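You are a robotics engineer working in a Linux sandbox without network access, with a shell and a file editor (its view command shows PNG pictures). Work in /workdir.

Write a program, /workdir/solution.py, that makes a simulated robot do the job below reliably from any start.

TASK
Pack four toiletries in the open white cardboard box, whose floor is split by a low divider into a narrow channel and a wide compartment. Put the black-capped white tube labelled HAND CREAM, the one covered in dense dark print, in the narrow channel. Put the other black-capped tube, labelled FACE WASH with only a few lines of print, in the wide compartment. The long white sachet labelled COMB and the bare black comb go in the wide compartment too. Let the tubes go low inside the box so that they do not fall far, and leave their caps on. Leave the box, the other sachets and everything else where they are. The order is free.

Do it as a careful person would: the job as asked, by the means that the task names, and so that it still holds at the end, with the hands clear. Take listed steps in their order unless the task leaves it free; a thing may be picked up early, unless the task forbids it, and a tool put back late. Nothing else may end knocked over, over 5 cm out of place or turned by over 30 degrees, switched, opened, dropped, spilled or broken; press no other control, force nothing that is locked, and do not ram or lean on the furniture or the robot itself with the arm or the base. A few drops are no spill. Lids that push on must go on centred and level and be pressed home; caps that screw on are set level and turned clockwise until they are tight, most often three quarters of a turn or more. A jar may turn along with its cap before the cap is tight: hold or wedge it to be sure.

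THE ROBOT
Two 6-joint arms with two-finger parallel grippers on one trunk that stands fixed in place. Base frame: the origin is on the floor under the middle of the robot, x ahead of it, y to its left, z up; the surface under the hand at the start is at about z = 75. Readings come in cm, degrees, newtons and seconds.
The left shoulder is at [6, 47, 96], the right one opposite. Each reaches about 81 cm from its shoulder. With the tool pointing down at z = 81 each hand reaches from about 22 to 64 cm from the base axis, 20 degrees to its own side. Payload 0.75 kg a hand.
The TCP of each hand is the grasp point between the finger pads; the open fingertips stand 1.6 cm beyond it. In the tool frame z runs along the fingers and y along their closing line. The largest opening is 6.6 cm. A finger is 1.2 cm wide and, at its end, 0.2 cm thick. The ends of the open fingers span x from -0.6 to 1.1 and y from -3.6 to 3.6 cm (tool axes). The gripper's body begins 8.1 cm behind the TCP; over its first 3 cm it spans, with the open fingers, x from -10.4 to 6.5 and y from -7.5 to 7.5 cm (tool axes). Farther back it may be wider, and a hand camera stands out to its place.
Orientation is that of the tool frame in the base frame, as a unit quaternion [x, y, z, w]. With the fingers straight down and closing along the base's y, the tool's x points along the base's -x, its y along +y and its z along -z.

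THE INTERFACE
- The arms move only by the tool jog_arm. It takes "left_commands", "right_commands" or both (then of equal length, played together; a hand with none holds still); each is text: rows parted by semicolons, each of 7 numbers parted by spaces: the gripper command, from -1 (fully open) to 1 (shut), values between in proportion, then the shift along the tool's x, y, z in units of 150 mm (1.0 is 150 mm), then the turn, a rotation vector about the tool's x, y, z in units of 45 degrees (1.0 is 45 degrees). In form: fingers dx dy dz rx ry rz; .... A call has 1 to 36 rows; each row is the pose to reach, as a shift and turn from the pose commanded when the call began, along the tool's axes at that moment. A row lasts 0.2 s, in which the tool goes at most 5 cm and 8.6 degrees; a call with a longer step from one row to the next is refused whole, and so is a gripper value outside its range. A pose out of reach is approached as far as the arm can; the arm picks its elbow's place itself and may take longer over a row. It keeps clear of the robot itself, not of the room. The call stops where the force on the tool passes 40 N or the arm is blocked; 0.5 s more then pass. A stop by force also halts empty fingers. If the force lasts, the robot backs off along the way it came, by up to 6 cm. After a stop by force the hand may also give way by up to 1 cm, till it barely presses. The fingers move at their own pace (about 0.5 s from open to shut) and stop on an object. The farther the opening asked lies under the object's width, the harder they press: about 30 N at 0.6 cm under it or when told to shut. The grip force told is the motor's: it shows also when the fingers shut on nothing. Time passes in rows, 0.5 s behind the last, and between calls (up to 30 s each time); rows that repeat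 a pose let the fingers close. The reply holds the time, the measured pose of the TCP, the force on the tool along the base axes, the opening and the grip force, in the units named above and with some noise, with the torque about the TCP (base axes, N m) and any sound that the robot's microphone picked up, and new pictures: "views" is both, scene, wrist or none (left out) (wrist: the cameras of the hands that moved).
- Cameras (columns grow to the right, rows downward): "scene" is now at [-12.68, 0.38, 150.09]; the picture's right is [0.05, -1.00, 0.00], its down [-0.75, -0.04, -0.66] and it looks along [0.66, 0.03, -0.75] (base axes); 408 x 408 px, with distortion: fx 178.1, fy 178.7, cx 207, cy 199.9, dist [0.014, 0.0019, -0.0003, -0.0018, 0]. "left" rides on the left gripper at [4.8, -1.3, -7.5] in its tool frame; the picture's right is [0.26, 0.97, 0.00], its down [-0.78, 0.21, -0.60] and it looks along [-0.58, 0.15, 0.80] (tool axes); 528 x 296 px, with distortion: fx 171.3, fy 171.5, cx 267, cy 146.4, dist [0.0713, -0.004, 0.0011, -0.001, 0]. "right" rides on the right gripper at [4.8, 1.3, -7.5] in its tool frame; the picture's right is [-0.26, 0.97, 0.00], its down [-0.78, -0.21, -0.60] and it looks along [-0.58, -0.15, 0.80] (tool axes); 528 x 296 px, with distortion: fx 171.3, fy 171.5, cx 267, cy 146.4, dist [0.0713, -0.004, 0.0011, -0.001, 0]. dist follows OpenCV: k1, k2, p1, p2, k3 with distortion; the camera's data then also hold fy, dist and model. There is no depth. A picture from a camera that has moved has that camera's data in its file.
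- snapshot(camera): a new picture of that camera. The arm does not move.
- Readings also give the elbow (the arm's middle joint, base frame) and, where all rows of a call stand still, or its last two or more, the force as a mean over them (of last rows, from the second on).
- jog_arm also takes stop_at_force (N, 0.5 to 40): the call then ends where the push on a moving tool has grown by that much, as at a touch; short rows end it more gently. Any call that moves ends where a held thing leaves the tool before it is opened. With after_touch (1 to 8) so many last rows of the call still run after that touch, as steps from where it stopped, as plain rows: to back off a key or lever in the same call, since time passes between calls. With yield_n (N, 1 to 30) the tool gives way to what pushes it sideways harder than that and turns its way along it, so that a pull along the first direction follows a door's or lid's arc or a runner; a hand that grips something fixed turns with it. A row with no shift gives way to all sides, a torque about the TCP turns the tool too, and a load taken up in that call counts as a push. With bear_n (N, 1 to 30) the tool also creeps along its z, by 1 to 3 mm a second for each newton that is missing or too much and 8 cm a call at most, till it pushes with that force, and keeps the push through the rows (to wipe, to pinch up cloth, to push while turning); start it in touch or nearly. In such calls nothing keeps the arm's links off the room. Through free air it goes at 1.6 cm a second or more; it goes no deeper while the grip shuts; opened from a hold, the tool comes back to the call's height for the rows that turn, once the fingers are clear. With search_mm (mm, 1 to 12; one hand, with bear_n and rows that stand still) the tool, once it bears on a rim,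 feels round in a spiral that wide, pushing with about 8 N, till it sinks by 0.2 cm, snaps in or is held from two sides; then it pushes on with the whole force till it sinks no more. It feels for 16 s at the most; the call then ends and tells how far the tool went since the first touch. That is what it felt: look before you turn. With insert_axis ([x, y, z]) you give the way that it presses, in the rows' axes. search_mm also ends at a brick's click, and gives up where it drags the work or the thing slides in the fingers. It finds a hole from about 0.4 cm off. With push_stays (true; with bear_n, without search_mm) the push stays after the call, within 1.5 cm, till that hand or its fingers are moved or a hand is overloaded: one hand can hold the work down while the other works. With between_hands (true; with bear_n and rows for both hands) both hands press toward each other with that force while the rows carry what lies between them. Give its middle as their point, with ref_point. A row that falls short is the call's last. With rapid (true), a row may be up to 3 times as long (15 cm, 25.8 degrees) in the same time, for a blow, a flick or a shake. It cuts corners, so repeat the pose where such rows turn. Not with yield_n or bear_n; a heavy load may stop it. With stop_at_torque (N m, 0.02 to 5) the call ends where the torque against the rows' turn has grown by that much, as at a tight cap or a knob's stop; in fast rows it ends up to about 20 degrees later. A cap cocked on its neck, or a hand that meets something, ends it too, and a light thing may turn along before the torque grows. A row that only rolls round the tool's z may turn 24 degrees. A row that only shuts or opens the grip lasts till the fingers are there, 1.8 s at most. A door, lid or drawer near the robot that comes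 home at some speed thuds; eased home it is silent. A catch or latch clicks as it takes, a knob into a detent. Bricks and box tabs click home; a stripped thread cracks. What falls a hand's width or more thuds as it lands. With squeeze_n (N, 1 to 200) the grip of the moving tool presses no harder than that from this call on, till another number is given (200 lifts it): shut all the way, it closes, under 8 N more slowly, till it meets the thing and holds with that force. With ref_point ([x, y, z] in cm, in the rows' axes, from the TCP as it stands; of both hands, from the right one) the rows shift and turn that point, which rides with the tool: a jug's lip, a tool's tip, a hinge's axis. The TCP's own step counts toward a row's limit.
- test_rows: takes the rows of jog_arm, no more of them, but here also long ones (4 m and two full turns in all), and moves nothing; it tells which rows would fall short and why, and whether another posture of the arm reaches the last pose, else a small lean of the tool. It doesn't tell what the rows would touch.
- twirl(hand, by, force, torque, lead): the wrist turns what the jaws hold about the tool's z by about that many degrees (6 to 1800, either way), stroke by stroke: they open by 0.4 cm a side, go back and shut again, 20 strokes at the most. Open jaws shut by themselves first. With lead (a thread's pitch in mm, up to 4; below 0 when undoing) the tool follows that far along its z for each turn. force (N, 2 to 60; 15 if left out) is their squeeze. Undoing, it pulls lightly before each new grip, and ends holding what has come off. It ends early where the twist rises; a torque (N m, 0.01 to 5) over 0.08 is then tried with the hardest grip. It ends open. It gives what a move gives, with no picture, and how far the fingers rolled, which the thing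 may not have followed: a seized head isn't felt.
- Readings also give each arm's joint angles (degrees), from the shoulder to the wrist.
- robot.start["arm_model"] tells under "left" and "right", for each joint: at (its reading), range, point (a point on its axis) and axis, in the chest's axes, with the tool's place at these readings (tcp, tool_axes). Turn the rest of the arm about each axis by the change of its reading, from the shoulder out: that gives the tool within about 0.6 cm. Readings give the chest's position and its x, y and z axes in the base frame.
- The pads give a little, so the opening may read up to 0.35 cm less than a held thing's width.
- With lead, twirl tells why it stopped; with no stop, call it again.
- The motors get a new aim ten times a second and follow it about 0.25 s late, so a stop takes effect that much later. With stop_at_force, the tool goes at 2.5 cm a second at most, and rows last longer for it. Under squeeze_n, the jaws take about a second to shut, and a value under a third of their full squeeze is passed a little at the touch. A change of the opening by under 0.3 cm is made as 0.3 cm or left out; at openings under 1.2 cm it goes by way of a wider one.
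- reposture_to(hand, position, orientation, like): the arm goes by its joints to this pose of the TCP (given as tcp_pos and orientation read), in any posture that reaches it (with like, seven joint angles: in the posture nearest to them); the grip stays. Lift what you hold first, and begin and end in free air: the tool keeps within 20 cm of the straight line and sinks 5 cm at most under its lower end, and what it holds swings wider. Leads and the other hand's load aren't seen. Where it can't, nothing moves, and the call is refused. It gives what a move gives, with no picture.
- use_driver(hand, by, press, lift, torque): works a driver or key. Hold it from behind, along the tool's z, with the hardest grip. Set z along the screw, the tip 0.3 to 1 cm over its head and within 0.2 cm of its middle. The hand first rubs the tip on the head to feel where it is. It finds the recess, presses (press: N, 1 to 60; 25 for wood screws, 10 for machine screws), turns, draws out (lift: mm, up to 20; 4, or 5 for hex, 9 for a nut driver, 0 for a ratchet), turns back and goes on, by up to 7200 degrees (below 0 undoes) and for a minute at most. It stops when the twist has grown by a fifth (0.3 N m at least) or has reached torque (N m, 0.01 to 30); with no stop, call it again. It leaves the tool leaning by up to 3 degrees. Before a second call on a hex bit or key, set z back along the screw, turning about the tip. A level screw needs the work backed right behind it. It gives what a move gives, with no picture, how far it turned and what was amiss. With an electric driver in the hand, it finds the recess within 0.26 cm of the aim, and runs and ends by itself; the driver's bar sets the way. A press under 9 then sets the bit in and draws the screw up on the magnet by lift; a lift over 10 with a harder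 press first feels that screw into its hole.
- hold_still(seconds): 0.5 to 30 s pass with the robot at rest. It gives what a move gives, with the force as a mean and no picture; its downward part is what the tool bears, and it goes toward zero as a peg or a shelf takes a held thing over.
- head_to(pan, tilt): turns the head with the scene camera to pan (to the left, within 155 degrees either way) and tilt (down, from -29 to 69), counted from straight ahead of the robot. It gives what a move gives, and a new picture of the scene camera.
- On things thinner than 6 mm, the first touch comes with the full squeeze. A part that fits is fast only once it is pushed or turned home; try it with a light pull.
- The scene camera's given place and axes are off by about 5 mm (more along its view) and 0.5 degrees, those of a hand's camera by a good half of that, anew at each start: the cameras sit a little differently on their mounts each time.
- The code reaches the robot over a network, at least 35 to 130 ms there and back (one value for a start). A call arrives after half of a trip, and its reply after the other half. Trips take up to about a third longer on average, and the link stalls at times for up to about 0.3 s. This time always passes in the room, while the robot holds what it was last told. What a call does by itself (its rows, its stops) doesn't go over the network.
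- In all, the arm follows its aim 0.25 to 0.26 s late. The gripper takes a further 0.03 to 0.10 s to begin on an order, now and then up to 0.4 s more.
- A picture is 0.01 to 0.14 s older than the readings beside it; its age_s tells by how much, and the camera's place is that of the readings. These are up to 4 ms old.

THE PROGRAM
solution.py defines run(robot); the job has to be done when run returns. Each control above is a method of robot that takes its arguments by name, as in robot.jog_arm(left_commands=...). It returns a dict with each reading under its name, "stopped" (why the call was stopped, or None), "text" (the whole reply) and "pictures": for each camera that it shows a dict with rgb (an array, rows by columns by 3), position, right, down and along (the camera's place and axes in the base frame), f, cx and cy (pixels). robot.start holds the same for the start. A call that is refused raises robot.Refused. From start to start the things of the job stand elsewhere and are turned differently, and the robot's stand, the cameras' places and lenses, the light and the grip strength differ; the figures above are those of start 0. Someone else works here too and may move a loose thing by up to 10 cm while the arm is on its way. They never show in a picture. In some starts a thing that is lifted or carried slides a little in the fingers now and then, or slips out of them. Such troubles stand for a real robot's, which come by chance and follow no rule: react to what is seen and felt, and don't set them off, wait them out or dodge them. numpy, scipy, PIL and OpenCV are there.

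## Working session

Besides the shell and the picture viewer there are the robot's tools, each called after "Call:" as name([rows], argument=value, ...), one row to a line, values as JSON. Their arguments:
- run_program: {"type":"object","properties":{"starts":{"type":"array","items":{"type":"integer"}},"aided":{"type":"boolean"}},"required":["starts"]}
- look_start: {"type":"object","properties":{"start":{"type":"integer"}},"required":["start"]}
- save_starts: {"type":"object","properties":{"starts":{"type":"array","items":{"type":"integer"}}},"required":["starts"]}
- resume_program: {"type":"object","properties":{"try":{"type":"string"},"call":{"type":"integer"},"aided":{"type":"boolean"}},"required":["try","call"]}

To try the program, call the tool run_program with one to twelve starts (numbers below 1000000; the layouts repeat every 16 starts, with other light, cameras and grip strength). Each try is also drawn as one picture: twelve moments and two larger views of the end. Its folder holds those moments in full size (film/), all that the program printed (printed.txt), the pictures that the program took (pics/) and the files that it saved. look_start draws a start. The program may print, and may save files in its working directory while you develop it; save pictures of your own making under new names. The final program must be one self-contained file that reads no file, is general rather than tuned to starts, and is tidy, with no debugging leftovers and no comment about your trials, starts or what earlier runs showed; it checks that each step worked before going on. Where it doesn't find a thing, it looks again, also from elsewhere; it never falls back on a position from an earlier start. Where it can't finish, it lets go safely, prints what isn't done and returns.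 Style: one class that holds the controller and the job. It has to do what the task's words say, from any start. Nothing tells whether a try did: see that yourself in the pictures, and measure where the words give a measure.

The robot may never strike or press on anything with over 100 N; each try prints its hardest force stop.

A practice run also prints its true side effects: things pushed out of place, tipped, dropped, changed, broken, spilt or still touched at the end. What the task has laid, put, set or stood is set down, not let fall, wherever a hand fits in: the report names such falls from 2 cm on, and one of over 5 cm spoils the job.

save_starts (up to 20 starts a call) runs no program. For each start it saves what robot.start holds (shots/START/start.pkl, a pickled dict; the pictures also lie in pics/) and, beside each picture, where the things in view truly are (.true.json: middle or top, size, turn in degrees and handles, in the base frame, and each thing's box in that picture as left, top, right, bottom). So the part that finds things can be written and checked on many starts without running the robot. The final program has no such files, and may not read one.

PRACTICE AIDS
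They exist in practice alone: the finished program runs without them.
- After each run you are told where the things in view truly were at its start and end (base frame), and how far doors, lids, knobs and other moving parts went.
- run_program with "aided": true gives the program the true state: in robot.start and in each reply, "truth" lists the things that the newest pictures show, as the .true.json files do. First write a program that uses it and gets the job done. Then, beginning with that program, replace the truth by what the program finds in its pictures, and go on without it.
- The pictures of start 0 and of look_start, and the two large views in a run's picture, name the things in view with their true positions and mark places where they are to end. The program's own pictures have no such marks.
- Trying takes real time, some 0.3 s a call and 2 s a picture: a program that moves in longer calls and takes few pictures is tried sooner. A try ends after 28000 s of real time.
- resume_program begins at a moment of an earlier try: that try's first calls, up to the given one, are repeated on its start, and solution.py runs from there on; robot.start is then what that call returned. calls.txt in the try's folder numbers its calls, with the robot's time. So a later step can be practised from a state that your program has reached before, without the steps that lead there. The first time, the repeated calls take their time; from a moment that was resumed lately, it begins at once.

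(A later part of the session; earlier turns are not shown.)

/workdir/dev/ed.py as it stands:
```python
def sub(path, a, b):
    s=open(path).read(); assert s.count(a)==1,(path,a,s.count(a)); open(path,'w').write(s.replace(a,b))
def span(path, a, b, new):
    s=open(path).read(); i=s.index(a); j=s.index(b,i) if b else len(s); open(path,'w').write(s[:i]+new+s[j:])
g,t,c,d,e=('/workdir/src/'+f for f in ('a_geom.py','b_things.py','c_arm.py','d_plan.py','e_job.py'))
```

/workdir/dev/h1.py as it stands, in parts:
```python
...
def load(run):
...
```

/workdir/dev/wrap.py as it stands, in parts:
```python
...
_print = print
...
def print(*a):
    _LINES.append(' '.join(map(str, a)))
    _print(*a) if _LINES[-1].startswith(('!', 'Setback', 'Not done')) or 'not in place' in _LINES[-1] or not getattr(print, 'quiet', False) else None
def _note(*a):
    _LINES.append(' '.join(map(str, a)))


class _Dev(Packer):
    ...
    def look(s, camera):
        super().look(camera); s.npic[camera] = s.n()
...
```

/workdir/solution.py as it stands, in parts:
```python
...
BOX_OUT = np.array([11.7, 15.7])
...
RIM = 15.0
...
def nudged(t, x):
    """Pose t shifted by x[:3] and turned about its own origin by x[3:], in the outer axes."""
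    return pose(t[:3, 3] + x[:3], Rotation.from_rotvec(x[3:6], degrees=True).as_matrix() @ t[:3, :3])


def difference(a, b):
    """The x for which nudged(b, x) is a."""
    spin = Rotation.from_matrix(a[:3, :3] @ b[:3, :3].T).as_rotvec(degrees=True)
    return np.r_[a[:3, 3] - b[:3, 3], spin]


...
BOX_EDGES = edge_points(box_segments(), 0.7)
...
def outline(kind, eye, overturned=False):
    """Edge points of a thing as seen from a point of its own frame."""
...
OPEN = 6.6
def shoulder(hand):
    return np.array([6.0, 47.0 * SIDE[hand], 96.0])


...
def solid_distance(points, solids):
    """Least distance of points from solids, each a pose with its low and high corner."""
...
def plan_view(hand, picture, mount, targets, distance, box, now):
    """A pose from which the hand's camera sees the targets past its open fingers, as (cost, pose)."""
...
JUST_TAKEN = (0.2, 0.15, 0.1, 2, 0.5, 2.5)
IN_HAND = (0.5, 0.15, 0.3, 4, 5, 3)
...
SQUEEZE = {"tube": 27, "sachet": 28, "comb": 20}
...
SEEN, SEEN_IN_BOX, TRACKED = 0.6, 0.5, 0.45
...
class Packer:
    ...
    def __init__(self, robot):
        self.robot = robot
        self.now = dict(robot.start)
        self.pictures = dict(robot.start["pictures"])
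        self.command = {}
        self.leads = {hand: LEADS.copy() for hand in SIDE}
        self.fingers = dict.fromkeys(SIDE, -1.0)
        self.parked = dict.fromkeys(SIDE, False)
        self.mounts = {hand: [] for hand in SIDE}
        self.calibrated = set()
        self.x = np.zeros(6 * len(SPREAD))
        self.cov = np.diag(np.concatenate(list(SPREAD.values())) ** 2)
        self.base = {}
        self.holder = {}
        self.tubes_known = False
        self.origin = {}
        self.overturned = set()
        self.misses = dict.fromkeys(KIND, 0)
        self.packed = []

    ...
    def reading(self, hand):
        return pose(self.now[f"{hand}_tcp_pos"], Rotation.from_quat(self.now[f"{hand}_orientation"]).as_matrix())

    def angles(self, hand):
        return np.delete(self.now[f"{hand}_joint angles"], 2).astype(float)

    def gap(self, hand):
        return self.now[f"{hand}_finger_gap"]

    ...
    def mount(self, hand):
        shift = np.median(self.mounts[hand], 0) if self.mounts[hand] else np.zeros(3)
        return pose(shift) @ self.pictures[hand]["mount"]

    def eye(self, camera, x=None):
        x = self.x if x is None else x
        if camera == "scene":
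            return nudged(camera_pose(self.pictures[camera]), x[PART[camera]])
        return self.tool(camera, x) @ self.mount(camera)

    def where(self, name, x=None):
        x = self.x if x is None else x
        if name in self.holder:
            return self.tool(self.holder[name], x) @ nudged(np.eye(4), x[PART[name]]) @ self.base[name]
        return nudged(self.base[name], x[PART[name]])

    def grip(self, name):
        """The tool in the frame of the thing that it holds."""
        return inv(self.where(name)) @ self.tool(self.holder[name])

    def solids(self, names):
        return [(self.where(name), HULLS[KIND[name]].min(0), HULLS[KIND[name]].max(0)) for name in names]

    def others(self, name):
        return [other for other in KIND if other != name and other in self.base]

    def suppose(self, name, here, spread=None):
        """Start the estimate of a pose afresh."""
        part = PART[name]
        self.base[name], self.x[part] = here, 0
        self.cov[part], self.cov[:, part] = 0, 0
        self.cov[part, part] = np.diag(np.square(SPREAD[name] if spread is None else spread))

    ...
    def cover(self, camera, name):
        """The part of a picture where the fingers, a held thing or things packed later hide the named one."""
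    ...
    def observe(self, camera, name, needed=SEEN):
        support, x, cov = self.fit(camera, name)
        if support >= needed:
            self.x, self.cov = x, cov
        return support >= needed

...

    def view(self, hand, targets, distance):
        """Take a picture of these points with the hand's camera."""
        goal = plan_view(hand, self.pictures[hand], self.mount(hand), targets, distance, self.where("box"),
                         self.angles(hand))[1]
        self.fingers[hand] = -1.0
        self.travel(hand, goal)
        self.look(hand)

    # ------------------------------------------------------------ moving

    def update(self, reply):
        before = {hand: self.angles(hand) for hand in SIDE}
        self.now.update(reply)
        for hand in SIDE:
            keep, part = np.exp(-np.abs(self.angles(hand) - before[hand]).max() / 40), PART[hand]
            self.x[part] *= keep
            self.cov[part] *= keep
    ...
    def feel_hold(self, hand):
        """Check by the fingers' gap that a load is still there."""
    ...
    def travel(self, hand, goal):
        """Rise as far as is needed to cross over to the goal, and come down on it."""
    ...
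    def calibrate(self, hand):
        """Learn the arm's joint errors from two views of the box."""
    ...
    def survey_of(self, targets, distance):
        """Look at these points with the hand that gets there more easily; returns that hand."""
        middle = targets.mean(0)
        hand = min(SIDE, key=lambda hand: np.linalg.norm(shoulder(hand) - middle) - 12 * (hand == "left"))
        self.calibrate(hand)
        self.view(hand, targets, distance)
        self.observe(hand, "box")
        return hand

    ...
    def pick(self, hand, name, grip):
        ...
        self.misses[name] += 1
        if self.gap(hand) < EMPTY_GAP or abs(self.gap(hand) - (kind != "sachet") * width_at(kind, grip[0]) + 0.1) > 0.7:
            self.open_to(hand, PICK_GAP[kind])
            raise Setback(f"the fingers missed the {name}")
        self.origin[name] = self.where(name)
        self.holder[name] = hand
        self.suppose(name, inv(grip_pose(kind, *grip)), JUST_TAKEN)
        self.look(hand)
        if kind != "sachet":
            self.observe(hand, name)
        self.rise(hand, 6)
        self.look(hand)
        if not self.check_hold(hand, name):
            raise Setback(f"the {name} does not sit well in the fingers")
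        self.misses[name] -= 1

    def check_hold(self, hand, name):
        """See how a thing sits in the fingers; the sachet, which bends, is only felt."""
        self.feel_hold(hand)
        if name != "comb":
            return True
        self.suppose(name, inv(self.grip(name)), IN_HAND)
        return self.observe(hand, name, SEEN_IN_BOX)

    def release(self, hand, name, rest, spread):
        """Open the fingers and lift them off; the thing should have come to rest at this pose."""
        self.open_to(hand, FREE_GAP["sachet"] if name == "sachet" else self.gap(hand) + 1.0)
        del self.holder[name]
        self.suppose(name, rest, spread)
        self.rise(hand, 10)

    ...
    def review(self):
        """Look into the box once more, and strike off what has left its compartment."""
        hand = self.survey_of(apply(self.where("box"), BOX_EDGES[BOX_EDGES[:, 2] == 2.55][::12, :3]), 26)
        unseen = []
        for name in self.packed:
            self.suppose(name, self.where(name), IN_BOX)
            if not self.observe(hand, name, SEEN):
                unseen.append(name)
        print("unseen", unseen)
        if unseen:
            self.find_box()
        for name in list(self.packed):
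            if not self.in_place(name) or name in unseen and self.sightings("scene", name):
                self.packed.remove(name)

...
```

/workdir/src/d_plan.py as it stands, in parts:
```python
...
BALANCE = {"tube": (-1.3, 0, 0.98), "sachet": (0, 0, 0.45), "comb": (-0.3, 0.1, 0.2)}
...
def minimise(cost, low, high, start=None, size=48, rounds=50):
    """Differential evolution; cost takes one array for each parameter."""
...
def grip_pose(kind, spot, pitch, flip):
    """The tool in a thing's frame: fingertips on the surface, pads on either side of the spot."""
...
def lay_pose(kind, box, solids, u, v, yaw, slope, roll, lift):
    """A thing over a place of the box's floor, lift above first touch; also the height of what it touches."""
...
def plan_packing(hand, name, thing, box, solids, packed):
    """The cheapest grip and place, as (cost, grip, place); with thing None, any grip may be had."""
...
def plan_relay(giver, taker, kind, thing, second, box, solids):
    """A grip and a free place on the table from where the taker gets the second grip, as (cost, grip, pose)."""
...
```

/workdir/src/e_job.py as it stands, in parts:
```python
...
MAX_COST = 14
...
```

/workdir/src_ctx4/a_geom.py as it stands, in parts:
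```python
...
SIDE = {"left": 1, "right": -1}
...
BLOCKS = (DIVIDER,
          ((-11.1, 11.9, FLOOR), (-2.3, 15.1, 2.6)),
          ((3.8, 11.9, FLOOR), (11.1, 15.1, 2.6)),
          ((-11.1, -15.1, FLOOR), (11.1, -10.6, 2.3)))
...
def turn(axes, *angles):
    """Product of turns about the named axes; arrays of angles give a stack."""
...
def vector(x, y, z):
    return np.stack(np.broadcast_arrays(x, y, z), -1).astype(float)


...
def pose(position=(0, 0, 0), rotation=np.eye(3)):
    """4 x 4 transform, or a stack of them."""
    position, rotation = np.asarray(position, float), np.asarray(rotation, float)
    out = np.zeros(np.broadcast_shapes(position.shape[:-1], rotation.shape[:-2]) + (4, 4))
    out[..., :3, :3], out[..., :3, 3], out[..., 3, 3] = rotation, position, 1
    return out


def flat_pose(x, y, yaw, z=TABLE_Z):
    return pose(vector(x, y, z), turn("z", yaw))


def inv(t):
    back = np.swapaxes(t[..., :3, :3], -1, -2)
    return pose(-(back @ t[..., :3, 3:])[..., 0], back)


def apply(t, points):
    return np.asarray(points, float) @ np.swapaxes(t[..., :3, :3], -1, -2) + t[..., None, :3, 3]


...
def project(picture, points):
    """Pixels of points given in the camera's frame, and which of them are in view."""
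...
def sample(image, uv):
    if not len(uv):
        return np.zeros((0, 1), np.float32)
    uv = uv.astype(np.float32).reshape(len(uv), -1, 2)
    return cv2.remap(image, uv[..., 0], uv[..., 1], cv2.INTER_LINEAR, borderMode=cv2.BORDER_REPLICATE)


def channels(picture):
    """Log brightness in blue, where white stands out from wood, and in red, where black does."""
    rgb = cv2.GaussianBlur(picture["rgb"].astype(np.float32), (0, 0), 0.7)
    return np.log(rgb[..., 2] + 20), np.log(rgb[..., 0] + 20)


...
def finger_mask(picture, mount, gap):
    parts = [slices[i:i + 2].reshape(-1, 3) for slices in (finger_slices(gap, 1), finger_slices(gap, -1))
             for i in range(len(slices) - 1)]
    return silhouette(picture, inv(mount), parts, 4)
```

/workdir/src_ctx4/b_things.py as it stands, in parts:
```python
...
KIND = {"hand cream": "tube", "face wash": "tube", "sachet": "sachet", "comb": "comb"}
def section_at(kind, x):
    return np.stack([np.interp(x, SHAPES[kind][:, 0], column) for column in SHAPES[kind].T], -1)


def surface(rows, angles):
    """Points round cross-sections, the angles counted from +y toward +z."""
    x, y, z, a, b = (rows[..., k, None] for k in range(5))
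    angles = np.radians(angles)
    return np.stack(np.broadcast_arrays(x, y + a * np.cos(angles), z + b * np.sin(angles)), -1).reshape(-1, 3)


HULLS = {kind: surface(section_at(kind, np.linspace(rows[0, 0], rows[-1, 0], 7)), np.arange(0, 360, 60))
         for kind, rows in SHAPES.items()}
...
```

View /workdir/pics/m.png

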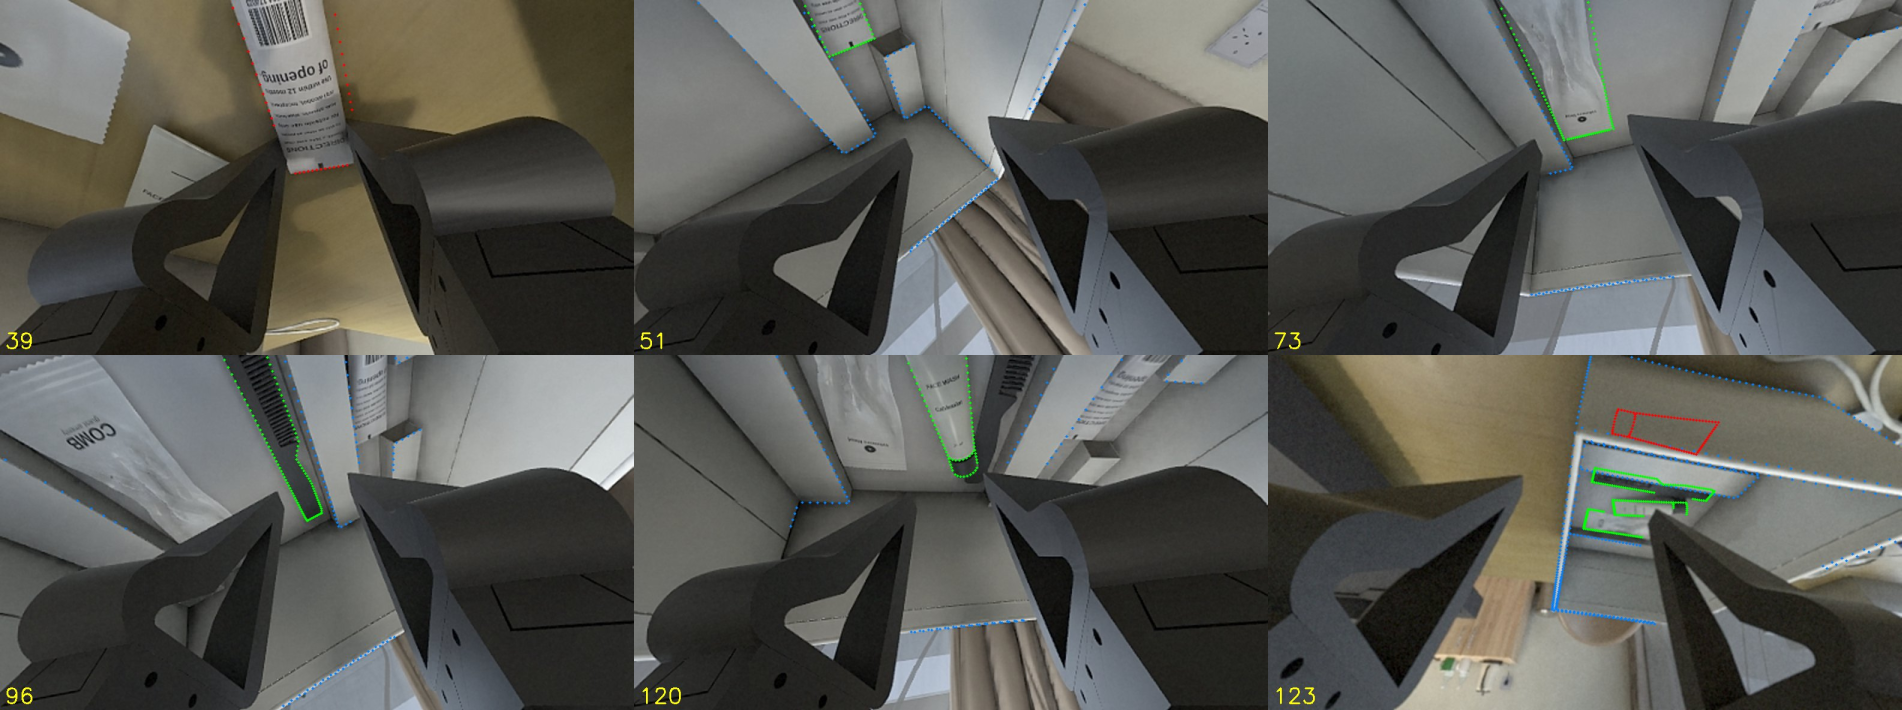

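```bash
cd /workdir && for r in runs/022_start*; do echo -n "$(grep -c '^sightings' $r/notes.txt)/$(grep -c 'fit scene box' $r/notes.txt) "; done; echo; cat dev/p1.py; cat dev/fake.py | head -60
```

```text
5/4 6/4 5/4 4/2 5/4 4/2 5/4 5/4 5/4 4/2 4/2 5/4 
import sys,json,time; sys.path.insert(0,'dev')
import numpy as np, lib
import os; G=lib.load("d"); G.REACH=float(os.environ.get("R",G.REACH)); np.set_printoptions(precision=1,suppress=True,linewidth=200)
NM={'hand cream':'hand cream tube','sachet':'comb sachet','comb':'comb','face wash':'face wash tube'}
def solid(n,T): return (T,G.HULLS[G.KIND[n]].min(0),G.HULLS[G.KIND[n]].max(0))
for s in map(int,sys.argv[1:]):
    T={t['name']:t for t in json.load(open(f'shots/{s}/pics/000_scene.true.json'))['things']}
    P={n:G.flat_pose(*T[m]['centre'][:2],T[m]['yaw']+90+(180 if n=='face wash' else 0)) for n,m in NM.items()}
    box=G.flat_pose(*(P['face wash'][:2,3]+[19.25,-4.1]),-3); packed=[]
    print('layout',s,box[:2,3])
    for n in list(NM):
        me=P.pop(n); sol=[solid(k,v) for k,v in P.items()]; res=[]
        for h in G.SIDE:
            t0=time.time()
            c,g,pl=G.plan_packing(h,n,me,box,sol,packed); k=G.KIND[n]
            th,pile=G.lay_pose(k,box,packed,*pl); gp=G.grip_pose(k,*g); tool=th@gp
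            fall=G.apply(th,[G.BALANCE[k]])[0,2]-G.BALANCE[k][2]-75.3
            if c<7: print('  %-10s %-5s cost %.2f pick %.2f fall %.1f pile %.1f'%(n,h,c,G.pick_cost(h,k,me@gp,box,sol),fall,pile),np.array(g),pl,'tcp',(G.inv(box)@tool)[:3,3],'q',G.joints(h,tool).round(),'%.1fs'%(time.time()-t0))
            res.append((c,pl))
        pl=min(res,key=lambda r:r[0])[1]
        packed.append(solid(n,G.lay_pose(k,box,packed,*pl[:3],0,0,0)[0]))
# kinematic stand-in to catch plain bugs before a real run
import sys,pickle; sys.path.insert(0,'/workdir')
import numpy as np, solution as S
from scipy.spatial.transform import Rotation as R
log=pickle.load(open('/workdir/runs/006_start17/log.pkl','rb'))
class Fake:
    class Refused(Exception): pass
    def __init__(s):
        s.start=log[0][1]; s.T={h:S.pose(s.start[h+'_tcp_pos'],R.from_quat(s.start[h+'_orientation']).as_matrix()) for h in S.SIDE}
        s.M={h:S.inv(s.T[h])@S.camera_pose(s.start['pictures'][h]) for h in S.SIDE}; s.g={h:6.6 for h in S.SIDE}; s.n=0; s.last=3.
    def rep(s,pics={}):
        r={'stopped':None,'text':'','pictures':pics}; s.n+=1
        for h,T in s.T.items():
            r.update({h+'_tcp_pos':T[:3,3].round(2),h+'_orientation':R.from_matrix(T[:3,:3]).as_quat(),h+'_joint angles':np.insert(S.joints(h,T),2,0),h+'_finger_gap':s.g[h],h+'_force':0,h+'_grasp_force':0})
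        return r
    def reposture_to(s,hand,position,orientation,like): s.T[hand]=S.pose(position,R.from_quat(orientation).as_matrix()); return s.rep()
    def head_to(s,**k): return s.rep(log[2][-1]['pictures'])
    def snapshot(s,camera): return {'pictures':log[2][-1]['pictures']}
    def jog_arm(s,views=None,squeeze_n=None,**k):
        pics={}
        for key,t in k.items():
            h=key.split('_')[0]; rows=np.array([r.split() for r in t.split(';')],float); assert len(rows)<=36
            P=S.pose(rows[:,1:4]*15,R.from_rotvec(rows[:,4:]*45,degrees=True).as_matrix()); last=np.eye(4)
            for p in P:
                d=S.difference(p,last); last=p; assert np.linalg.norm(d[:3])<5 and np.linalg.norm(d[3:])<8.6,d
            s.T[h]=s.T[h]@P[-1]; s.g[h]=(1-rows[-1,0])*3.3
            if rows[-1,0]==1: s.g[h]={27:3.2,20:2.4,28:.2}.get(squeeze_n,s.last)
            s.last=s.g[h]
            if views:
                C=s.T[h]@s.M[h]; pics[h]={**s.start['pictures'][h],'position':C[:3,3],'right':C[:3,0],'down':C[:3,1],'along':C[:3,2]}
        return s.rep(pics)
reg=S.register
S.register=lambda p,m,tc,sig,*a,**k: reg(p,m,tc,sig,*a,**k) if p['rgb'].shape[0]==408 else (reg(p,m,tc,sig,*a,**k)[0]*0,np.eye(len(sig))*4,0.9)
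S.Packer.check_hold=lambda *a:True
import os; os.makedirs('/tmp/fake',exist_ok=True); os.chdir('/tmp/fake')
f=Fake(); S.run(f); print(f.n,'calls')
```

```bash
cd /workdir && cat > dev/p2.py <<'EOF'
# planner over box places beyond the 16 layouts, the comb at random
import sys,glob
exec(''.join(open(f).read() for f in sorted(glob.glob('/workdir/src/*.py'))))
np.set_printoptions(precision=1,suppress=True,linewidth=200)
def solid(n,T): return (T,HULLS[KIND[n]].min(0),HULLS[KIND[n]].max(0))
rng=np.random.default_rng(int(sys.argv[1]))
for bx,by in eval(sys.argv[2]):
    box=flat_pose(bx,by,-3)
    P={'hand cream':flat_pose(bx-29.2,by+15,0),'sachet':flat_pose(bx-24.2,by-7,90),'comb':flat_pose(bx+rng.uniform(-26,-12),by+rng.uniform(-31,-26),rng.uniform(-180,180)),'face wash':flat_pose(bx-19.2,by+4.1,178)}
    packed=[]; out=[]
    for n in list(P):
        me=P.pop(n); k=KIND[n]; sol=[solid(a,v) for a,v in P.items()]+[(box,*b) for b in BLOCKS]
        plans={h:plan_packing(h,n,me,box,sol,packed) for h in SIDE}; h=min(plans,key=lambda h:plans[h][0]); c,g,pl=plans[h]; tag=''
        if c>3:
            ideal={h:plan_packing(h,n,None,box,sol,packed) for h in SIDE}; tk=min(ideal,key=lambda h:ideal[h][0])
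            if ideal[tk][0]+1<c:
                rel={gv:plan_relay(gv,tk,k,me,grip_pose(k,*ideal[tk][1]),box,sol) for gv in SIDE}; gv=min(rel,key=lambda h:rel[h][0])
                if rel[gv][0]+ideal[tk][0]+.5<min(c,1.5*MAX_COST): h=tk; c,g,pl=ideal[tk]; tag='+%s%.1f'%(gv[0],rel[gv][0])
        th,pile=lay_pose(k,box,packed,*pl); fall=apply(th,[BALANCE[k]])[0,2]-BALANCE[k][2]-75.3
        out.append('%s %s %.1f%s f%.1f'%(n[:4],h[0],c,tag,fall))
        packed.append(solid(n,lay_pose(k,box,packed,*pl[:3],0,0,0)[0]))
    print((bx,by),' | '.join(out),flush=True)
EOF
(OMP_NUM_THREADS=1 python3 dev/p2.py 1 "[(x,y) for x in (51,56,61) for y in (-15,-10,-5,0,20,25)]" > /tmp/a.txt &
OMP_NUM_THREADS=1 python3 dev/p2.py 2 "[(x,y) for x in (66,71) for y in (-15,-10,-5,0,5,10,15,20,25)]" > /tmp/b.txt; wait); cat /tmp/a.txt /tmp/b.txt
```

```text
(51, -15) hand r 2.6 f1.6 | sach r 0.3 f0.0 | comb r 0.4 f0.0 | face r 0.1 f0.3
(51, -10) hand r 2.6 f1.6 | sach r 0.3 f-0.0 | comb r 0.6 f0.3 | face r 0.1 f0.3
(51, -5) hand r 2.7+l0.1 f1.6 | sach r 0.3 f0.0 | comb r 0.9 f0.4 | face r 0.1 f0.2
(51, 0) hand l 3.0 f1.6 | sach r 0.4 f0.0 | comb r 1.0 f0.6 | face r 0.3 f0.4
(51, 20) hand l 2.6 f1.6 | sach l 0.2 f-0.0 | comb l 0.6 f0.3 | face l 0.1 f0.2
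(51, 25) hand l 2.5 f1.6 | sach l 0.2 f0.0 | comb l 0.6 f0.2 | face l 0.1 f0.2
(56, -15) hand r 2.6 f1.6 | sach r 0.3 f-0.0 | comb r 0.6 f0.3 | face r 0.1 f0.3
(56, -10) hand r 2.6 f1.6 | sach r 0.3 f0.0 | comb r 0.7 f0.3 | face r 0.1 f0.2
(56, -5) hand r 3.2+l0.0 f1.8 | sach r 0.4 f0.0 | comb r 1.5 f1.0 | face r -0.0 f0.1
(56, 0) hand l 3.3 f1.6 | sach r 0.7 f0.0 | comb r 1.6 f0.8 | face r 0.5 f0.4
(56, 20) hand l 2.6 f1.6 | sach l 0.3 f0.0 | comb l 0.6+r0.0 f0.3 | face l 0.1 f0.4
(56, 25) hand l 2.6 f1.6 | sach l 0.2 f-0.0 | comb l 1.1 f0.9 | face l -0.2 f0.1
(61, -15) hand r 2.7 f1.6 | sach r 0.3 f-0.0 | comb r 1.3 f0.6 | face r 0.1 f0.1
(61, -10) hand r 3.6 f1.9 | sach r 0.4 f0.0 | comb r 1.0 f0.4 | face r 0.5 f0.4
(61, -5) hand r 7.8+l0.0 f3.6 | sach r 0.8 f0.0 | comb r 1.6 f0.7 | face r 0.6 f0.4
(61, 0) hand l 7.1 f3.3 | sach r 2.7 f1.0 | comb r 3.2 f1.8 | face l 1.9 f1.6
(61, 20) hand l 2.6 f1.6 | sach l 0.3 f0.0 | comb l 0.9 f0.3 | face l 0.2 f0.2
(61, 25) hand l 2.6 f1.6 | sach l 0.3 f-0.0 | comb l 1.2 f0.1 | face l 0.1 f0.3
(66, -15) hand r 4.3 f2.0 | sach r 0.6 f0.0 | comb r 1.6 f1.0 | face r 0.4 f0.3
(66, -10) hand r 10.1+l0.0 f4.3 | sach r 1.2 f0.1 | comb r 2.3 f1.1 | face r 0.9 f0.5
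(66, -5) hand l 30.3 f5.6 | sach r 4.3 f1.5 | comb r 4.5 f2.2 | face r 3.1 f2.0
(66, 0) hand l 15.6 f5.5 | sach r 16.1 f5.9 | comb r 10.4 f4.6 | face r 6.0+l0.0 f3.8
(66, 5) hand l 7.3+l0.0 f3.4 | sach l 8.5 f3.9 | comb l 5.4+r0.0 f3.1 | face l 3.5 f2.4
(66, 10) hand l 3.7 f1.6 | sach l 2.7 f1.1 | comb l 2.6+r0.0 f1.6 | face l 1.9 f1.6
(66, 15) hand l 2.8 f1.6 | sach l 1.5 f0.3 | comb l 1.7+r0.0 f1.0 | face l 1.2 f1.2
(66, 20) hand l 2.6 f1.6 | sach l 0.6 f0.1 | comb l 1.8 f1.2 | face l 0.5 f0.3
(66, 25) hand l 2.6 f1.6 | sach l 0.4 f0.0 | comb l 1.0 f0.2 | face l 0.5 f0.4
(71, -15) hand r 29.2 f5.3 | sach r 4.0 f1.7 | comb r 3.7 f1.8 | face r 1.9 f1.2
(71, -10) hand l 60.7 f3.5 | sach r 11.0 f4.5 | comb r 7.6 f3.7 | face r 4.3 f2.4
(71, -5) hand l 60.6 f3.5 | sach r 24.8 f7.1 | comb r 13.6 f5.8 | face r 10.9+r0.4 f5.5
(71, 0) hand l 36.0 f5.6 | sach r 47.7 f7.9 | comb r 26.9 f8.6 | face r 68.8 f3.4
(71, 5) hand l 20.2 f5.5 | sach l 39.0 f7.1 | comb l 13.8+r0.0 f6.2 | face l 12.5+l0.0 f6.1
(71, 10) hand l 12.1 f3.6 | sach l 16.7 f6.5 | comb l 8.7+r0.1 f4.6 | face l 6.3 f3.9
(71, 15) hand l 5.5 f2.6 | sach l 8.2 f3.8 | comb l 5.1+r0.0 f3.0 | face l 3.7 f2.4
(71, 20) hand l 3.6 f1.6 | sach l 3.8 f1.7 | comb l 3.0+r0.1 f1.8 | face l 1.7 f1.3
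(71, 25) hand l 3.0 f1.6 | sach l 1.7 f0.4 | comb l 2.0 f1.0 | face l 1.3 f1.2
```

```bash
cd /workdir && cat > /tmp/ed2.py <<'EOF'
import sys; sys.path.insert(0,'/workdir/dev')
from ed import *
s=open(t).read()
s+='''

TUBE_FACE = surface(section_at("tube", np.linspace(-3.6, 4.4, 100)), np.linspace(55, 125, 12))


def lettering(picture, blocked):
    """The thin dark strokes of a picture, about a mean of zero."""
    ink = cv2.morphologyEx(channels(picture)[1], cv2.MORPH_BLACKHAT, np.ones((9, 9)))
    return (cv2.GaussianBlur(ink, (0, 0), 1.2) - cv2.GaussianBlur(ink, (0, 0), 5)) * (1 - blocked)


def print_pattern(picture, strokes, to_camera):
    """The strokes on a tube's upper face as a unit vector, for one pose or a stack of them."""
    uv, seen = project(picture, apply(to_camera, TUBE_FACE))
    pattern = sample(strokes, uv).reshape(seen.shape) * seen
    return pattern / (np.linalg.norm(pattern, axis=-1, keepdims=True) + 1e-6)
'''
open(t,'w').write(s)
s=open(d).read()
s+='''

def find_slide(picture, strokes, to_camera, held, pattern):
    """How a tube has slid and swung in the tool's frame since its print gave this pattern, or None if it has not."""
    def moved(x, z, swing):
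        return pose(vector(x, 0, z), turn("y", swing))

    def likeness(*slide):
        return print_pattern(picture, strokes, to_camera @ moved(*slide) @ held) @ pattern

    def cost(x, z, swing):
        return 0.02 * (x ** 2 + z ** 2 + (swing / 20) ** 2) - likeness(x, z, swing)

    before = likeness(0, 0, 0)
    if before > 0.6:
        return None
    slide = minimise(cost, (-2, -0.5, -60), (2, 1.5, 60), np.zeros(3), size=150, rounds=30)[1]
    print("slide", round(before, 2), round(likeness(*slide), 2), np.round(slide, 1))
    return moved(*slide) if likeness(*slide) > max(0.6, before + 0.25) else None
'''
open(d,'w').write(s)
EOF
python3 /tmp/ed2.py; cat > dev/h4.py <<'EOF'
exec(open('dev/h1.py').read().split("if __name__")[0])
import time
def tube_holds(run):
    P=load(run); L=pickle.load(open(f'{run}/log.pkl','rb'))['log']; grips=[]
    for l in open(run+'/notes.txt'):
        m=re.match(r'(hand cream|face wash) (left|right) [\d.-]+ \[([^\]]*)\]',l)
        if m: g=[float(v) for v in m[3].split()]; nm=m[1]
        if l.startswith('relay'): g=None
        m=re.match(r'\s+\[(\d+)\] fit (left|right) (hand cream|face wash) .* hand \[',l)
        if m and g:
            c=int(m[1]); h=m[2]; j=c
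            while j<len(L) and (h+'_commands' not in L[j][1] or L[j][1][h+'_commands'].startswith('1.0')): j+=1
            yield nm,g,[P[i] for i in sorted(P) if c<=i<j]
if __name__=='__main__':
  for run in sys.argv[1:]:
    for nm,g,ps in tube_holds(run):
        held=inv(grip_pose('tube',*g)); st=[lettering(p,finger_mask(p,p['mount'],p['gap'])) for p in ps]
        ref=print_pattern(ps[0],st[0],inv(ps[0]['mount'])@held)
        print(run[14:],nm,g,[round(float(print_pattern(p,s,inv(p['mount'])@held)@ref),2) for p,s in zip(ps[1:],st[1:])],end=' ')
        for p,s in zip(ps[1:],st[1:]): find_slide(p,s,inv(p['mount']),held,ref)
        # pretend the tube had been elsewhere at closing
        x=np.random.default_rng(len(run)+int(abs(g[1])*10)).uniform((-1,0,-25),(1,.5,25)); M=pose((x[0],0,x[1]),turn('y',x[2])); t0=time.time()
        print('want',np.round(x,1),end=' '); r=find_slide(ps[-1],st[-1],inv(ps[-1]['mount']),inv(M)@held,ref)
EOF
python3 dev/h4.py runs/022_start*
```

```text
1001 hand cream [3.3, 12.7, 0.0] [0.73, 0.84, 0.75] want [ 0.2  0.1 18.5] slide 0.02 0.89 [ 0.2  0.1 19.2]
1001 face wash [-1.2, 37.5, 1.0] [0.79, 0.85, 0.79] want [-0.2  0.1 15.6] slide -0.3 0.81 [-0.2  0.1 16.9]
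123456 hand cream [3.4, 10.8, 0.0] [0.85, 0.73, 0.81] want [ 0.3  0.2 -3.3] slide -0.05 0.84 [ 0.3  0.2 -2.3]
123456 face wash [2.0, 6.8, 0.0] [0.87, 0.77, 0.84] want [-0.6  0.4  9.4] slide 0.1 0.84 [-0.5  0.3  9.8]
2002 hand cream [3.4, 11.8, 0.0] [0.94, 0.75, 0.67] want [ -0.7   0.  -19.2] slide 0.02 0.9 [ -0.7   0.1 -20. ]
2002 face wash [-0.5, 40.5, 1.0] [0.7, 0.59, 0.53] slide 0.59 0.62 [ 0.  -0.   0.2]
slide 0.53 0.68 [-0.1  0.2 -1.2]
want [ 0.2  0.3 23.2] slide -0.07 0.68 [ 0.1  0.5 21.8]
3003 hand cream [3.4, 2.9, 0.0] [0.84, 0.89, 0.95] want [ 0.5  0.4 -1.7] slide -0.24 0.96 [ 0.5  0.4 -1.6]
3003 face wash [-0.7, 24.9, 1.0] [0.83, 0.85, 0.73] want [ 0.2  0.2 16. ] slide 0.15 0.9 [ 0.2  0.2 16.6]
40004 hand cream [3.4, 4.6, 0.0] [0.97, 0.91, 0.93] want [-0.9  0.3 -6.3] slide -0.14 0.93 [-0.9  0.3 -6.3]
40004 face wash [-0.6, 30.6, 1.0] [0.8, 0.66, 0.73] want [-0.1  0.2  7.5] slide -0.14 0.85 [0.  0.2 8.2]
45 hand cream [3.4, 3.3, 0.0] [0.93, 0.86, 0.85] want [-0.3  0.3 -5.4] 45 face wash [-1.3, 28.1, 1.0] [0.89, 0.89, 0.82] want [ -0.9   0.1 -10. ] slide -0.08 0.91 [-0.8  0.1 -8.9]
47 hand cream [3.4, 3.4, 0.0] [0.92, 0.78, 0.87] want [0.6 0.4 2.4] slide -0.1 0.9 [0.6 0.4 1.5]
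47 face wash [-0.6, 27.6, 1.0] [0.81, 0.67, 0.76] want [ 0.5  0.4 11.6] slide -0.08 0.78 [ 0.5  0.4 12.2]
50005 hand cream [3.4, 13.6, 0.0] [0.95, 0.79, 0.85] want [-0.4  0.4 -6.9] slide 0.35 0.87 [-0.4  0.5 -6.9]
50005 face wash [3.3, 12.0, 0.0] [0.84, 0.79, 0.72] want [ -0.2   0.3 -17.9] slide 0.03 0.8 [ -0.    0.2 -15.9]
60006 face wash [-0.5, 27.7, 1.0] [0.91, 0.85, 0.92] want [  0.3   0.2 -11.2] slide 0.21 0.93 [  0.3   0.3 -11.6]
700007 hand cream [3.4, 11.6, 0.0] [0.86, 0.8, 0.86] want [ -0.7   0.  -19.2] slide -0.01 0.89 [ -0.8   0.1 -19.6]
700007 face wash [-0.4, 41.9, 1.0] [0.75, 0.6, 0.78] slide 0.6 0.66 [-0.   0.1 -0.4]
want [ 0.9  0.3 21.2] slide 0.07 0.78 [ 0.9  0.3 21.2]
800008 hand cream [3.4, 4.6, 0.0] [0.84, 0.86, 0.76] want [  0.8   0.3 -21.4] slide -0.07 0.89 [  0.8   0.4 -22.8]
800008 face wash [1.2, 31.6, 1.0] [0.77, 0.53, 0.58] slide 0.53 0.55 [-0.1  0.2 -1.8]
slide 0.58 0.6 [-0.2  0.2 -1.5]
want [ 0.9  0.2 23.1] slide -0.03 0.6 [ 0.7  0.5 21. ]
900009 hand cream [3.4, 13.0, 0.0] [0.94, 0.84, 0.7] want [-1.   0.5 14.2] slide 0.05 0.81 [-0.9  0.4 15. ]
900009 face wash [-0.4, 32.5, 1.0] [0.72, 0.64, 0.73] want [ 0.3  0.2 15. ] slide 0.03 0.78 [ 0.5 -0.  17.4]
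```

```bash
cd /workdir && cat > /tmp/ed3.py <<'EOF'
import sys; sys.path.insert(0,'/workdir/dev')
from ed import *
span(d,'def find_slide(',None,'''def find_slide(picture, strokes, to_camera, held, pattern):
    """How a tube has slid and swung in the tool's frame since its print gave this pattern, and how well it matches."""
    def moved(x, z, swing):
        return pose(vector(x, 0, z), turn("y", swing))

    def likeness(*slide):
        return print_pattern(picture, strokes, to_camera @ moved(*slide) @ held) @ pattern

    def cost(x, z, swing):
        return 0.02 * (x ** 2 + z ** 2 + (swing / 20) ** 2) - likeness(x, z, swing)

    slide = np.zeros(3)
    if likeness(*slide) < 0.6:
        best = minimise(cost, (-2, -0.5, -60), (2, 1.5, 60), slide, size=150, rounds=30)[1]
        print("slide", round(likeness(*slide), 2), round(likeness(*best), 2), np.round(best, 1))
        if likeness(*best) > max(0.55, likeness(*slide) + 0.2):
            slide = best
    return moved(*slide), likeness(*slide)
''')
span(e,'    def check_hold(self','    def release(self','''    def check_hold(self, hand, name):
        """See how a thing sits in the fingers: a tube by its print, the comb by its outline. The sachet is only felt."""
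        self.feel_hold(hand)
        held, picture = inv(self.grip(name)), self.pictures[hand]
        if KIND[name] == "tube":
            slide, likeness = find_slide(picture, lettering(picture, self.cover(hand, name)), inv(self.mount(hand)),
                                         held, self.pattern)
            self.suppose(name, slide @ held, JUST_TAKEN)
            return likeness > 0.3
        self.suppose(name, held, IN_HAND)
        return name == "sachet" or self.observe(hand, name, SEEN_IN_BOX)

''')
sub(e,'''        if kind != "sachet":
            self.observe(hand, name)
''','''        if kind != "sachet":
            self.observe(hand, name)
        if kind == "tube":
            picture = self.pictures[hand]
            self.pattern = print_pattern(picture, lettering(picture, self.cover(hand, name)),
                                         inv(self.eye(hand)) @ self.where(name))
''')
sub(e,'        self.tubes_known = False\n','        self.pattern = None\n        self.tubes_known = False\n')
span(e,'    def view(self','    # ------------------------------------------------------------ moving','''    def view_plan(self, hand, targets, distance):
        return plan_view(hand, self.pictures[hand], self.mount(hand), targets, distance, self.where("box"), self.angles(hand))

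    def view(self, hand, targets, distance):
        """Take a picture of these points with the hand's camera."""
        self.fingers[hand] = -1.0
        self.travel(hand, self.view_plan(hand, targets, distance)[1])
        self.look(hand)

''')
span(e,'        """Look at these points with the hand that gets there','        self.calibrate(hand)\n        self.view(hand, targets, distance)','''        """Look at these points with the hand that gets the better view, by preference one that is ready; returns that hand."""
        hand = min(SIDE, key=lambda hand: self.view_plan(hand, targets, distance)[0] + 0.15 * self.parked[hand]
                   + 0.3 * (hand not in self.calibrated) + 0.005 * np.linalg.norm(shoulder(hand) - targets.mean(0)))
''')
sub(e,'''        hand = self.survey_of(apply(self.where("box"), BOX_EDGES[BOX_EDGES[:, 2] == 2.55][::12, :3]), 26)
        unseen = []
''','''        if not self.packed:
            return
        hand = self.survey_of(np.vstack([apply(self.where(name), HULLS[KIND[name]][::3]) for name in self.packed]), 24)
        unseen = []
''')
EOF
python3 /tmp/ed3.py
cat > dev/fault.py <<'EOF'


# ================= fault injection (development only)
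class _Fault(_Dev):
    def __init__(s, robot):
        super().__init__(robot)
        seed = int(robot.start['pictures']['scene']['rgb'].astype(np.int64).sum())
        s.rng = r = np.random.default_rng(seed); s.faults = {}; s.armed = None
        for name in r.permutation(list(KIND))[:COUNT]:
            if str(name) in ONLY: s.faults[str(name)] = str(r.choice(KINDS))
        _print('! faults', s.faults); _note('faults', s.faults)
    def take(s, name, *kinds):
        if s.faults.get(name) in kinds: return s.faults.pop(name)
    def shift(s, name, lo=2, hi=10):
        for _ in range(500):
            a, l = s.rng.uniform(0, 6.28), s.rng.uniform(lo, hi)
            x = np.array([l * np.cos(a), l * np.sin(a), 0, 0, 0, s.rng.uniform(-25, 25)])
            pts = apply(nudged(s.where(name), x), HULLS[KIND[name]])
            if pts[:, 0].min() > 19 and solid_distance(pts, s.solids(s.others(name)) + [(s.where('box'), np.r_[-BOX_OUT, 0], np.r_[BOX_OUT, RIM])]) > .7: break
        _note('FAULT moved', name, np.round(x, 1)); s.base[name] = nudged(s.base[name], x)
    def pack(s, name):
        if s.take(name, 'moved'): s.shift(name)
        super().pack(name)
    def correct(s, hand, goal, learn=True):
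        super().correct(hand, goal, learn)
    def lay(s, hand, name, place):
        k = s.take(name, 'drop', 'slide', 'box')
        if k == 'box':
            a, l = s.rng.uniform(0, 6.28), s.rng.uniform(2, 9)
            M = s.where('box') @ flat_pose(l * np.cos(a), l * np.sin(a), s.rng.uniform(-10, 10), 0) @ inv(s.where('box'))
            _note('FAULT box', name, np.round(difference(M @ s.where('box'), s.where('box')), 1))
            for n in ['box'] + s.packed: s.base[n] = M @ s.base[n]
        elif k: s.armed = (k, name)
        super().lay(hand, name, place)
    def send(s, hand, aims, **k):
        if s.armed and len(aims) > 5 and hand in s.holder.values():
            kind, name = s.armed; s.armed = None
            cut = int(s.rng.uniform(0.1, 1.0) * len(aims)) + 1
            if not super().send(hand, aims[:cut], **k): return False
            _note('FAULT', kind, name, 'at', s.n(), np.round(s.reading(hand)[:3, 3], 1))
            if kind == 'drop':
                s.fingers[hand] = 1 - 2 * max(s.gap(hand) + .9, 3.) / OPEN; super().send(hand, [s.command[hand]] * 3)
                s.fingers[hand] = 1.; super().send(hand, [s.command[hand]] * 2)
            else:
                super().send(hand, [s.command[hand]] * int(s.rng.integers(1, 4)), squeeze_n=float(s.rng.uniform(*WEAK)))
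                super().send(hand, [s.command[hand]] * 2, squeeze_n=SQUEEZE[KIND[name]])
            return super().send(hand, aims[cut:], **k) if len(aims) > cut else True
        return super().send(hand, aims, **k)


_Dev = _Fault
EOF
cat > dev/build.sh <<'EOF'
#!/bin/bash
cd /workdir
if [ "$1" = final ]; then cat src/*.py > solution.py
elif [ "$1" = fault ]; then cat src/*.py dev/wrap.py dev/fault.py > solution.py; echo "ONLY=tuple(KIND); WEAK=(1,4); $2" >> solution.py
else cat src/*.py dev/wrap.py > solution.py; fi
python3 -c "import ast;ast.parse(open('solution.py').read())" && wc -l solution.py
EOF
dev/build.sh && timeout 300 python3 dev/fake.py | tail -5; dev/build.sh fault "COUNT=2; KINDS=('moved','drop','drop','slide','box')"
```

```text
1524 solution.py
121 calls
1576 solution.py
```

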